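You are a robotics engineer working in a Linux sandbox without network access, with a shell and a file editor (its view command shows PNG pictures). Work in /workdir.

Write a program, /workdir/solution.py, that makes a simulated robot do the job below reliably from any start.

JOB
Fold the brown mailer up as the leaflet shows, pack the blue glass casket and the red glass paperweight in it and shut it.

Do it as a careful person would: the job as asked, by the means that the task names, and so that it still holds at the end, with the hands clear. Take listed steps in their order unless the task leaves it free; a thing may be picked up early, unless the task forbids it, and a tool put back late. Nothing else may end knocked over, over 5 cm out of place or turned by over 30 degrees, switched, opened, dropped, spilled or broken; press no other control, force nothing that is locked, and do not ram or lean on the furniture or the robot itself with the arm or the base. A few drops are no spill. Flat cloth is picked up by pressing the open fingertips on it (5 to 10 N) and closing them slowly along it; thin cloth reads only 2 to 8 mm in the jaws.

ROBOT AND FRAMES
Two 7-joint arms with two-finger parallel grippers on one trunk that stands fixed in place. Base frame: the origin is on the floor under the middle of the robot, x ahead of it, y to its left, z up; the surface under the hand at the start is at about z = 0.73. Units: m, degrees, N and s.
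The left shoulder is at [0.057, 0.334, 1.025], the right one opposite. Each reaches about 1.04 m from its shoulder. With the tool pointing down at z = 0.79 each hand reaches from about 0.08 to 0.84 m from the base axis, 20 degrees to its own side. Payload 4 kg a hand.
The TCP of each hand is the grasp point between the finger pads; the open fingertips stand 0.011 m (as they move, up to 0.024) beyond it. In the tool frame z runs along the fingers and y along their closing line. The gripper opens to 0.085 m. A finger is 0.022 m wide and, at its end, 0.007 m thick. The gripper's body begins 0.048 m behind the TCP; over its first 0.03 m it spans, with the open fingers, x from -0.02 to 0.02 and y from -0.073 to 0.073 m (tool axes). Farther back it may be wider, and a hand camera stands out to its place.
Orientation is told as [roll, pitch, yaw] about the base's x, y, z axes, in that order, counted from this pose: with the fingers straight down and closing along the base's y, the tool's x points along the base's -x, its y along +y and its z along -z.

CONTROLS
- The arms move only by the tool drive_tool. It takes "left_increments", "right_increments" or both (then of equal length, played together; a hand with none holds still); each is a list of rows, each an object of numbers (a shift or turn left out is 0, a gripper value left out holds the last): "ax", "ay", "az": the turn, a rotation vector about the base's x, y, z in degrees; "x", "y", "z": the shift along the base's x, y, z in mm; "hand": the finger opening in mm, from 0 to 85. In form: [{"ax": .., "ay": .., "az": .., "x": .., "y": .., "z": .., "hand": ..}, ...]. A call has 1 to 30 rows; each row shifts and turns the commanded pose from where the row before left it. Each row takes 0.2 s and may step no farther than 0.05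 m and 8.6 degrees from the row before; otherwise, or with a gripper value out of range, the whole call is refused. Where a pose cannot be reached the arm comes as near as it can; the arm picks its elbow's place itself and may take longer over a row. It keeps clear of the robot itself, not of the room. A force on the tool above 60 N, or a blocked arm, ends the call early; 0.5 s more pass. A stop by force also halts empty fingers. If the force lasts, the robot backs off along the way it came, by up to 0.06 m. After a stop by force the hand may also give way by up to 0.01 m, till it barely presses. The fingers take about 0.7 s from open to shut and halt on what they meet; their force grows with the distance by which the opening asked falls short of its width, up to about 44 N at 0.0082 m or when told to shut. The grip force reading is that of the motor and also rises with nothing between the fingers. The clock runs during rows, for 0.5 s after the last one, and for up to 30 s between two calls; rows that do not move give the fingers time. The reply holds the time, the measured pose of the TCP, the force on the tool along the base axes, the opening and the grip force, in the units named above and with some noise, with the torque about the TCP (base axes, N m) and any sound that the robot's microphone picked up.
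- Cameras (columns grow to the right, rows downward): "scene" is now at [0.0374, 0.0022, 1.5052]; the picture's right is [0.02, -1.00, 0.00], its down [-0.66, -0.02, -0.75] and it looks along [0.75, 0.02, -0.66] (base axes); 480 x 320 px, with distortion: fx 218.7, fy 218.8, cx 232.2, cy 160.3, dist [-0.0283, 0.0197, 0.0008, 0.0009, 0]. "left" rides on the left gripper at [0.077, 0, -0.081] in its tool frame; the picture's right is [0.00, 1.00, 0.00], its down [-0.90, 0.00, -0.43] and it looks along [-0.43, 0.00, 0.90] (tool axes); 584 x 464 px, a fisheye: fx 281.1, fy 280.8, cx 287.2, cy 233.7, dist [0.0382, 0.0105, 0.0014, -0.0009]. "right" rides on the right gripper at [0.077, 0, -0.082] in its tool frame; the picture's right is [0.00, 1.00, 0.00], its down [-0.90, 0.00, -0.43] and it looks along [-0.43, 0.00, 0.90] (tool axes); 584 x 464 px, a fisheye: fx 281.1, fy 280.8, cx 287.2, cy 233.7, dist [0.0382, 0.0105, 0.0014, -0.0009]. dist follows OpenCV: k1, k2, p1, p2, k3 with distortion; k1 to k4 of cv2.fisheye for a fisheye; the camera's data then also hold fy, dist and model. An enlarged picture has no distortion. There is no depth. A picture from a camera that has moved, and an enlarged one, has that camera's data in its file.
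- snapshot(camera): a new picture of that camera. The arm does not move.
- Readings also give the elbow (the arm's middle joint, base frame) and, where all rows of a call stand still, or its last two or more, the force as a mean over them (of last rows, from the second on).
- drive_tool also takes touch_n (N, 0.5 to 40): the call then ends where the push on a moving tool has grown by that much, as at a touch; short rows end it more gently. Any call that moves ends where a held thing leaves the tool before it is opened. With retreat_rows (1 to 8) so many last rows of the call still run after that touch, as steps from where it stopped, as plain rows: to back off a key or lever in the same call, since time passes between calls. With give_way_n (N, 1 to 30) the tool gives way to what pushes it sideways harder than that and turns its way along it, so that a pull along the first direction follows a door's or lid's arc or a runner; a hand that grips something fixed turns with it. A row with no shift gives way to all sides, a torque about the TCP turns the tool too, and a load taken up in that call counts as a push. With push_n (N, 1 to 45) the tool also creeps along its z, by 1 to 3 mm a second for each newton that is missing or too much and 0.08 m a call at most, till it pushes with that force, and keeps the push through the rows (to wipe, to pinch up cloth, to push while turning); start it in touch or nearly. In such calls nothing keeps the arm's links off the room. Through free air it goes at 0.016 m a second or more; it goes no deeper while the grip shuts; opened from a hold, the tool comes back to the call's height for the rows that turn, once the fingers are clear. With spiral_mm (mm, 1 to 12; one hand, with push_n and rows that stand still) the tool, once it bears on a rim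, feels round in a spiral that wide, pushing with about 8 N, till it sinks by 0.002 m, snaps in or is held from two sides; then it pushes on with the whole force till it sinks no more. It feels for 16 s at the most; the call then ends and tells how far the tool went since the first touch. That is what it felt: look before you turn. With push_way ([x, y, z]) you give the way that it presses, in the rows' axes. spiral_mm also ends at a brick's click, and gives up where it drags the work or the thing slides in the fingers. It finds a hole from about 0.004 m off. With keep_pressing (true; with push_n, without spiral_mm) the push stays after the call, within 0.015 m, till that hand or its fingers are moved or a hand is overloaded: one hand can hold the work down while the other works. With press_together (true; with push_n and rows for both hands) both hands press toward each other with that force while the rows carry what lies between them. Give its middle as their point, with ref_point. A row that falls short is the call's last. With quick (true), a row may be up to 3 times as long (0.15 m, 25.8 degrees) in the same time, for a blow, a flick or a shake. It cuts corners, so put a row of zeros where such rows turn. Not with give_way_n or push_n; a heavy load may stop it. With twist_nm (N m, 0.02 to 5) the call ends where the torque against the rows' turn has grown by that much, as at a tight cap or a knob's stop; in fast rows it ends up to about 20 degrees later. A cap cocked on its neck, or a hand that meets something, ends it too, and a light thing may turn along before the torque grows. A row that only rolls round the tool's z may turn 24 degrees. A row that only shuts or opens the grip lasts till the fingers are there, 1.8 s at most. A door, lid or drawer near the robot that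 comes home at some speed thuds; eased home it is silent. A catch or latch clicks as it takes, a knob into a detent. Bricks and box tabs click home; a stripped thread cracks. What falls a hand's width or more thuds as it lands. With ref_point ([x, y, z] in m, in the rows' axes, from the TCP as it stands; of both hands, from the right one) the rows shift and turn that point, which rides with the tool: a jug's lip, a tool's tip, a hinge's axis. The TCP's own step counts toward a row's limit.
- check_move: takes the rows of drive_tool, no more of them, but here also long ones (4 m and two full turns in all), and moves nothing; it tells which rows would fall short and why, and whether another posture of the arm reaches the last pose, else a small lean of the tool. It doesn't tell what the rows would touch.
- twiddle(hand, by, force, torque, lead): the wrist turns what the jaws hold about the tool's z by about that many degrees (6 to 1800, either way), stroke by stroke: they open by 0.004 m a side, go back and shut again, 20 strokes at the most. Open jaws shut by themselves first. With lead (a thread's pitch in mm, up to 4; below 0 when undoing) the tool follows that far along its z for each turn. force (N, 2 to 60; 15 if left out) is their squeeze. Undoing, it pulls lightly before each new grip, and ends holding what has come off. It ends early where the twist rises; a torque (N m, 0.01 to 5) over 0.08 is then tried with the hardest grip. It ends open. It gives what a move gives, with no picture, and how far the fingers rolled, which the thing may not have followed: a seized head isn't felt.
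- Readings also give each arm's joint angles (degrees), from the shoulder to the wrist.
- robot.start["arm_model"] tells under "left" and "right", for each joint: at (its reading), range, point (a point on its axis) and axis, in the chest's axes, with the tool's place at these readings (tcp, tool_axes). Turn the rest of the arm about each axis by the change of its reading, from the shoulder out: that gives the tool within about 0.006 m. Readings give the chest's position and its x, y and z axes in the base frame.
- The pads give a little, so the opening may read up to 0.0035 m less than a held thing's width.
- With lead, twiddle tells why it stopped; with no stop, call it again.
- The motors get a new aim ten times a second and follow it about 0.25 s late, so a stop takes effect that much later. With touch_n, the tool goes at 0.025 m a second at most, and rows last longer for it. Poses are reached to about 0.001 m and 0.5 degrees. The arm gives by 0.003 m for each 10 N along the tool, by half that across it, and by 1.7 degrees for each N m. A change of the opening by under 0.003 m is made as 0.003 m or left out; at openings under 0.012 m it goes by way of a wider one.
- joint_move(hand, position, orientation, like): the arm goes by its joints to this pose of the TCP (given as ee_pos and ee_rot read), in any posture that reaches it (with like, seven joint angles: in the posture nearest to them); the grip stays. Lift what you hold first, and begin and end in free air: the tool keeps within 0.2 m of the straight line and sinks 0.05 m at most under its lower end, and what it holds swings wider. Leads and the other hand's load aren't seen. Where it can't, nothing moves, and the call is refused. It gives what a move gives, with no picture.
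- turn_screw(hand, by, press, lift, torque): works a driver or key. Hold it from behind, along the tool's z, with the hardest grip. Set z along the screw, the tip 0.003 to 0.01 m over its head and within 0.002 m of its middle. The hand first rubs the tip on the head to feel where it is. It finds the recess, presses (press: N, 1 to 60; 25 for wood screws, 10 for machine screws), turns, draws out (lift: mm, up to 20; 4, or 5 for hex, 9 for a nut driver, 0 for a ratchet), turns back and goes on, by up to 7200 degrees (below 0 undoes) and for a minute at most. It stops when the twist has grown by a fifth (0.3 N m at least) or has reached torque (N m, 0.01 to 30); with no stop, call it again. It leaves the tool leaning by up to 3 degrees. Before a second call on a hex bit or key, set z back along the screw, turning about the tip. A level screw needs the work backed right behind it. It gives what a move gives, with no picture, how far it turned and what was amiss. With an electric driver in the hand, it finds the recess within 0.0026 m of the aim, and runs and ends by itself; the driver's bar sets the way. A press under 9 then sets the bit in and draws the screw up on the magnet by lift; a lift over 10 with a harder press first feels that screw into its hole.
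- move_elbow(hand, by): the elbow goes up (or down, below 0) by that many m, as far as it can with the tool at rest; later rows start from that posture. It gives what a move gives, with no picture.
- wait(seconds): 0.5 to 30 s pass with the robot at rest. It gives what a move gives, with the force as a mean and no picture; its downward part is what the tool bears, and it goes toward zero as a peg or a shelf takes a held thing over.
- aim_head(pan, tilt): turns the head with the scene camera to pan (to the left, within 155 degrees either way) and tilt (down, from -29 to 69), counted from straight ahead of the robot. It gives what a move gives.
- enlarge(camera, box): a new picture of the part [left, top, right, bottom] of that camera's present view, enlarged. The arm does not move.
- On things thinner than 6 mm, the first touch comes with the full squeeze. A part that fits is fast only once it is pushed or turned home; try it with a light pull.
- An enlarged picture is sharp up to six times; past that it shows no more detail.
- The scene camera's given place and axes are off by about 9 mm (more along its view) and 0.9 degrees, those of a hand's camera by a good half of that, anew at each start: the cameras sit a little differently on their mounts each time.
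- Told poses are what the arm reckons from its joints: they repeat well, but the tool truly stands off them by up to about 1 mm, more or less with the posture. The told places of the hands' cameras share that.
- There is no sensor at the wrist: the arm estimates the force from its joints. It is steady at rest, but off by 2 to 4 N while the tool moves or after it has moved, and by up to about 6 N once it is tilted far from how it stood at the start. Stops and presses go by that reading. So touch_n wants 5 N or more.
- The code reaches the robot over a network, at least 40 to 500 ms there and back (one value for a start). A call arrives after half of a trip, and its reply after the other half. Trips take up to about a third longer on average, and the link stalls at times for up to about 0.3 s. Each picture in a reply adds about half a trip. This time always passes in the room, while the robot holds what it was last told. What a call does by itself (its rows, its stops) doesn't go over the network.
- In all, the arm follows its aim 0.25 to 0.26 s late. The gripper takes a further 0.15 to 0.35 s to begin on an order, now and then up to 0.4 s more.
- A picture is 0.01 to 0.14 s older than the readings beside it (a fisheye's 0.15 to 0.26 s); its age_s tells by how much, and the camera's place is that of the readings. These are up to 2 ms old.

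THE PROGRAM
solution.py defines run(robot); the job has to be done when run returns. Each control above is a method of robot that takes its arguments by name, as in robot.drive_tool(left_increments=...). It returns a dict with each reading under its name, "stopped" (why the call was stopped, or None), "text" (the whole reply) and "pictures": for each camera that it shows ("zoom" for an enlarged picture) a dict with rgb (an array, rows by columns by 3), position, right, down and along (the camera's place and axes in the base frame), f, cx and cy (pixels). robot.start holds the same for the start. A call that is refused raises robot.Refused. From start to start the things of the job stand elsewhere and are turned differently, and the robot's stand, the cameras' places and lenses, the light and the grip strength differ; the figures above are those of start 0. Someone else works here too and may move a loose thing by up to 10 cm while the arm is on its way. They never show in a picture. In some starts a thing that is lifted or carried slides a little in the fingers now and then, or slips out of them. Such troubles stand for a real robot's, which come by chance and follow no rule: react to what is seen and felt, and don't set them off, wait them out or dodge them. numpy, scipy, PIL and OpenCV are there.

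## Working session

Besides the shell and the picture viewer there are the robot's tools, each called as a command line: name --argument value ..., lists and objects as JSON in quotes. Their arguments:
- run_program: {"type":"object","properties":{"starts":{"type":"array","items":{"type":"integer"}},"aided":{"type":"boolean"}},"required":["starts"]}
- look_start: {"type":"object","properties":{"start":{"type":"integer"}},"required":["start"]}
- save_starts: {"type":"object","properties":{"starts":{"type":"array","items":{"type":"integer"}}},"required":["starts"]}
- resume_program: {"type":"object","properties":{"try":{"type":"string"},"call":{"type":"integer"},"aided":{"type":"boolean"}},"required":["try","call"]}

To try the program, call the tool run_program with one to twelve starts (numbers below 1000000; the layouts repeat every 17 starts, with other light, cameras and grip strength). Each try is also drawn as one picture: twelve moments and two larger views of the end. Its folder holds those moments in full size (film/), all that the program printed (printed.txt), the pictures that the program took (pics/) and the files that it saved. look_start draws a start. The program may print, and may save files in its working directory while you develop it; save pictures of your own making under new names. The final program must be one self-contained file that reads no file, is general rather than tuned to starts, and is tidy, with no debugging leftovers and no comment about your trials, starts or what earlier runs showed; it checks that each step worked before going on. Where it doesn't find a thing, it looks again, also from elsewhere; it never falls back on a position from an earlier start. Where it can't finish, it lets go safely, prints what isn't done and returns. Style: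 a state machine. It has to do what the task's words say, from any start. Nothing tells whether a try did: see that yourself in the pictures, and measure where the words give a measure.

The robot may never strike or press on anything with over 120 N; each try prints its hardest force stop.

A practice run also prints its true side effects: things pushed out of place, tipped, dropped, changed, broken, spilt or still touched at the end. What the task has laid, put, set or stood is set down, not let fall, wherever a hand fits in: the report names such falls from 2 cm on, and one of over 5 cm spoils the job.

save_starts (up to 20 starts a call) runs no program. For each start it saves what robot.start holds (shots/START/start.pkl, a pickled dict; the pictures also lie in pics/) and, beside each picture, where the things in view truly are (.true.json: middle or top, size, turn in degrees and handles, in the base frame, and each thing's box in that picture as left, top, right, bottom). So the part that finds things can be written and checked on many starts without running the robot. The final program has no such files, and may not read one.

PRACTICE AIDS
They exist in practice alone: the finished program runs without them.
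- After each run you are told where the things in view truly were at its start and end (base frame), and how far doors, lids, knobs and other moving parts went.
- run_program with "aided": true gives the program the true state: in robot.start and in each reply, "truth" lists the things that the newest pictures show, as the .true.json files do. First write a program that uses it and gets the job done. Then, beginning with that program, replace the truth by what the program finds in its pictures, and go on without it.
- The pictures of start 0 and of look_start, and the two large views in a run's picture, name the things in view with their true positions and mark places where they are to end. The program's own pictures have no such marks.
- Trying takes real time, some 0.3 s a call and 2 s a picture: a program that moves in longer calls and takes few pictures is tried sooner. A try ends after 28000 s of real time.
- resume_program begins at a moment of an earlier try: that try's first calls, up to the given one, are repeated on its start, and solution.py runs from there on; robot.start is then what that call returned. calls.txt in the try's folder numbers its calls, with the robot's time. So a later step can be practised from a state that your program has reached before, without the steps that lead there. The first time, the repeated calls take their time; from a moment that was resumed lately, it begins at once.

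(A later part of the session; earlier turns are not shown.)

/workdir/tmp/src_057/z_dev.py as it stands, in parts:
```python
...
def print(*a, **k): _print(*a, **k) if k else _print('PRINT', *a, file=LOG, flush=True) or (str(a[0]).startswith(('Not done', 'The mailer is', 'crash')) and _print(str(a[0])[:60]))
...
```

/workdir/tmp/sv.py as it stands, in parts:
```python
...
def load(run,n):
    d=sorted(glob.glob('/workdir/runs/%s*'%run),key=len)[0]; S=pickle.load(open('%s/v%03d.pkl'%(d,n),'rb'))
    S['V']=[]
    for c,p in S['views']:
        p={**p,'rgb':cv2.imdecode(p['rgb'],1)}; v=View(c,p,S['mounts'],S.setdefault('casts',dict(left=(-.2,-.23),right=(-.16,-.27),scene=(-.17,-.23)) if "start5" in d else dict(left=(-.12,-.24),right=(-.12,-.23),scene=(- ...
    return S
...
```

```bash
cd /workdir; cp -r src tmp/src_060; python3 tmp/sum.py 060; for d in runs/060_*; do echo -n "${d: -2} "; grep -c "drop_tabs:1502" $d/log.txt; done | paste -s; cat > tmp/things.py <<'E'
import pickle,glob,sys,numpy as np
np.set_printoptions(precision=1,suppress=True)
for d in sorted(glob.glob('/workdir/runs/%s*'%sys.argv[1])):
    fs=sorted(glob.glob(d+'/v*.pkl')); S=pickle.load(open(fs[-1],'rb')); T=S['truth']; o=[]
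    for f in fs[::-1]:
        S=pickle.load(open(f,'rb'))
        if S['tag'].startswith('check_packed'): break
    T=S['truth']; x,y,yaw=S['tplace']; c,s=np.cos(np.radians(yaw)),np.sin(np.radians(yaw))
    for n in('blue glass casket','red glass paperweight'):
        t=T[n]; p=np.array(t['centre'])*1000-[x,y,730]; o.append('u%.0f v%.0f z%.0f yaw%.0f tilt %s'%(p[0]*c+p[1]*s,p[1]*c-p[0]*s,p[2],(t['yaw']-yaw+45)%90-45,t.get('tilt')))
    print(d[-2:],*o,sep=' | ')
E
python3 tmp/things.py 060
```

```text
060_start34 | last shut the lid call 622 try 1 | err p90 [2.  1.2 0.9] max [2.3 3.7 1.1] qmin 0.67 | The mailer is folded, packed and s
060_start35 | last shut the lid call 618 try 1 | err p90 [1.9 1.5 0.4] max [7.4 3.6 1.1] qmin 0.67 | The mailer is folded, packed and s
   SEE 45 check_side_home:1525 at [546.6 216.2 -88.1] moved [-9.8 -1.8 -0.3] err [-7.4 -1.8 -0.1] n=493 q=0.67 beL=80/90 oL=89/90
   SEE 46 grab_wall:1158 at [555.7 217.3 -88.4] moved [ 9.1  1.1 -0.3] err [ 1.7 -0.7 -0.4] n=412 q=0.84 
060_start36 | last shut the lid call 612 try 1 | err p90 [1.2 1.4 0.6] max [2.7 3.6 0.8] qmin 0.66 | The mailer is folded, packed and s
060_start37 | last shut the lid call 610 try 1 | err p90 [1.2 1.5 0.8] max [7.4 2.2 1. ] qmin 0.7 | The mailer is folded, packed and s
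060_start38 | last shut the lid call 594 try 1 | err p90 [1.9 1.7 0.9] max [5.6 2.3 1.2] qmin 0.69 | The mailer is folded, packed and s
060_start39 | last shut the lid call 648 try 1 | err p90 [1.8 2.  1. ] max [8.7 2.8 2.2] qmin 0.63 | The mailer is folded, packed and s
   SEE 45 check_side_home:1525 at [450.3 208.2 -82.9] moved [-9.6 -2.2  0.1] err [-8.7 -2.8  0.1] n=517 q=0.63 oL=89/90
   SEE 46 grab_wall:1158 at [462.3 211.5 -82.9] moved [12.   3.2 -0. ] err [3.3 0.5 0.1] n=409 q=0.82 
   c491 pack the paperweight pack ('stopped in row 1 (right hand): the held thing left the tool; the commanded pose is now the measured one')
   c491 pack the paperweight check_packed ('the red glass paperweight is not in its place')
   c519 pack the paperweight pack ('stopped in row 4 (right hand): the held thing left the tool; the commanded pose is now the measured one')
   c519 pack the paperweight check_packed ('the red glass paperweight is not in its place')
060_start40 | last shut the lid call 610 try 1 | err p90 [1.9 1.4 0.6] max [2.4 2.2 0.7] qmin 0.75 | The mailer is folded, packed and s
060_start41 | last shut the lid call 675 try 1 | err p90 [1.4 1.4 0.6] max [7.1 2.1 1.1] qmin 0.69 | The mailer is folded, packed and s
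   c483 pack the casket pack ('stopped in row 16 (right hand): the held thing left the tool; the commanded pose is now the measured one')
   c483 pack the casket check_packed ('the blue glass casket is not in its place')
   c512 pack the casket pack ('the fingers do not pass beside the blue glass casket')
   SEE 56 check_packed:1618 at [494.6 205.1 -88.2] moved [20.9 73.6 -5.3] err [-1.4  1.1 -0.2] n=741 q=0.97 
   c512 pack the casket check_packed ('the blue glass casket is not in its place')
060_start46 | last shut the lid call 604 try 1 | err p90 [1.5 1.4 0.6] max [8.2 3.1 1.3] qmin 0.66 | The mailer is folded, packed and s
   c29 lay the blank square check_square ('the blank does not yet lie square')
060_start47 | last shut the lid call 637 try 1 | err p90 [1.6 2.2 0.8] max [12.   4.6  1.1] qmin 0.75 | The mailer is folded, packed and s
   c29 lay the blank square check_square ('the blank does not yet lie square')
   SEE 47 check_side_home:1525 at [526.  209.3 -88.2] moved [-13.2  -1.6  -0.3] err [-12.    0.3  -0.2] n=518 q=0.80 oL=89/90
   SEE 49 grab_wall:1158 at [540.3 210.9 -88.8] moved [14.3  1.5 -0.6] err [ 2.3  1.9 -0.8] n=255 q=0.85 
060_start49 | last shut the lid call 621 try 1 | err p90 [1.4 1.2 0.9] max [6.3 1.4 1. ] qmin 0.71 | The mailer is folded, packed and s
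060_start50 | last shut the lid call 648 try 1 | err p90 [10.1  1.2  1.4] max [17.3  5.   4.5] qmin 0.58 | The mailer is folded, packed and s
   c29 lay the blank square check_square ('the blank does not yet lie square')
   c42 lay the blank square check_square ('the blank does not yet lie square')
   SEE 42 check_side_home:1525 at [461.9 215.2 -87.4] moved [-9.9  0.8 -2.3] err [-10.1   1.2  -2.4] n=407 q=0.73 oR=88/90
   SEE 45 pry:1148 at [456.1 217.8 -89.5] moved [-10.9  -1.2  -3.3] err [-15.9   3.8  -4.5] n=173 q=0.62 
   SEE 51 grab_wall:1158 at [469.5 216.9 -86.9] moved [16.   1.   0.1] err [-0.5 -0.1  0.1] n=178 q=0.67 
34 4	35 2	36 2	37 2	38 2	39 3	40 2	41 2	46 4	47 5	49 2	50 2
34 | u-43 v0 z15 yaw1 tilt 0 | u30 v-1 z13 yaw0 tilt 0
35 | u-42 v6 z15 yaw-1 tilt 0 | u32 v5 z13 yaw0 tilt 0
36 | u-42 v2 z15 yaw1 tilt 0 | u32 v4 z13 yaw2 tilt 0
37 | u-41 v2 z15 yaw0 tilt 0 | u32 v5 z13 yaw2 tilt 0
38 | u-39 v3 z15 yaw0 tilt 0 | u34 v3 z13 yaw1 tilt 0
39 | u-40 v5 z15 yaw0 tilt 0 | u33 v5 z13 yaw0 tilt 0
40 | u-39 v7 z15 yaw-1 tilt 0 | u33 v4 z13 yaw0 tilt 0
41 | u-43 v2 z15 yaw1 tilt 0 | u31 v4 z13 yaw2 tilt 0
46 | u-41 v2 z15 yaw1 tilt 0 | u32 v3 z13 yaw0 tilt 0
47 | u-41 v7 z15 yaw0 tilt 0 | u33 v4 z13 yaw1 tilt 0
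49 | u-43 v0 z15 yaw1 tilt 0 | u31 v3 z13 yaw1 tilt 0
50 | u-43 v-1 z15 yaw1 tilt 0 | u30 v-1 z13 yaw0 tilt 0
```

View /workdir/runs/060_start41/film.png

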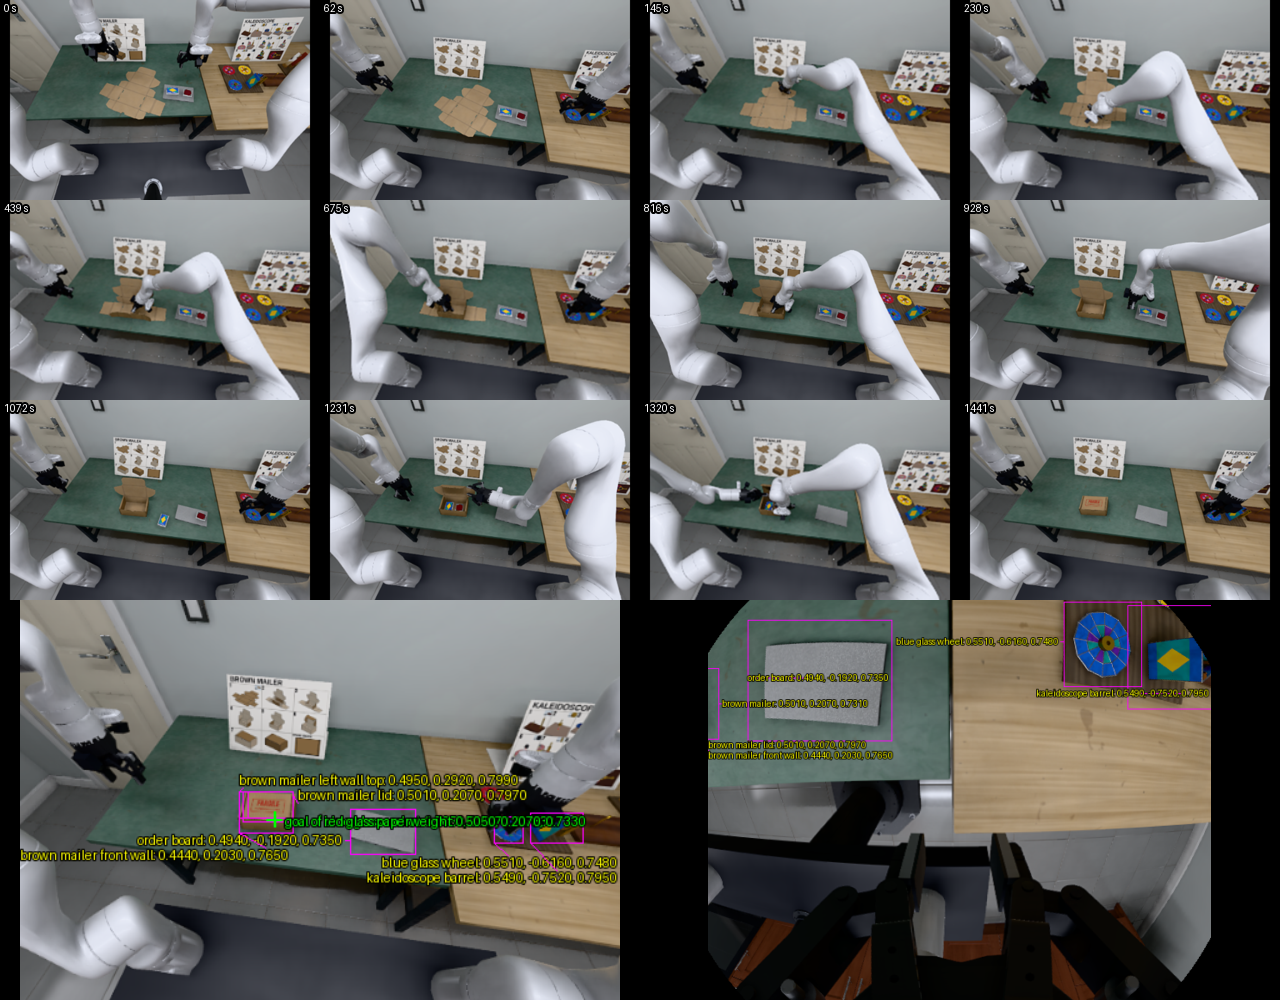

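```bash
cd /workdir; wc -l src/*.py
```

```text
   175 src/a_base.py
   187 src/b_view.py
   291 src/c_rig.py
   283 src/d_eyes.py
   143 src/e_poses.py
   672 src/f_job.py
    17 src/geo.py
    62 src/mock.py
    38 src/scan.py
    15 src/x_hold.py
   110 src/z_dev.py
  1993 total
```

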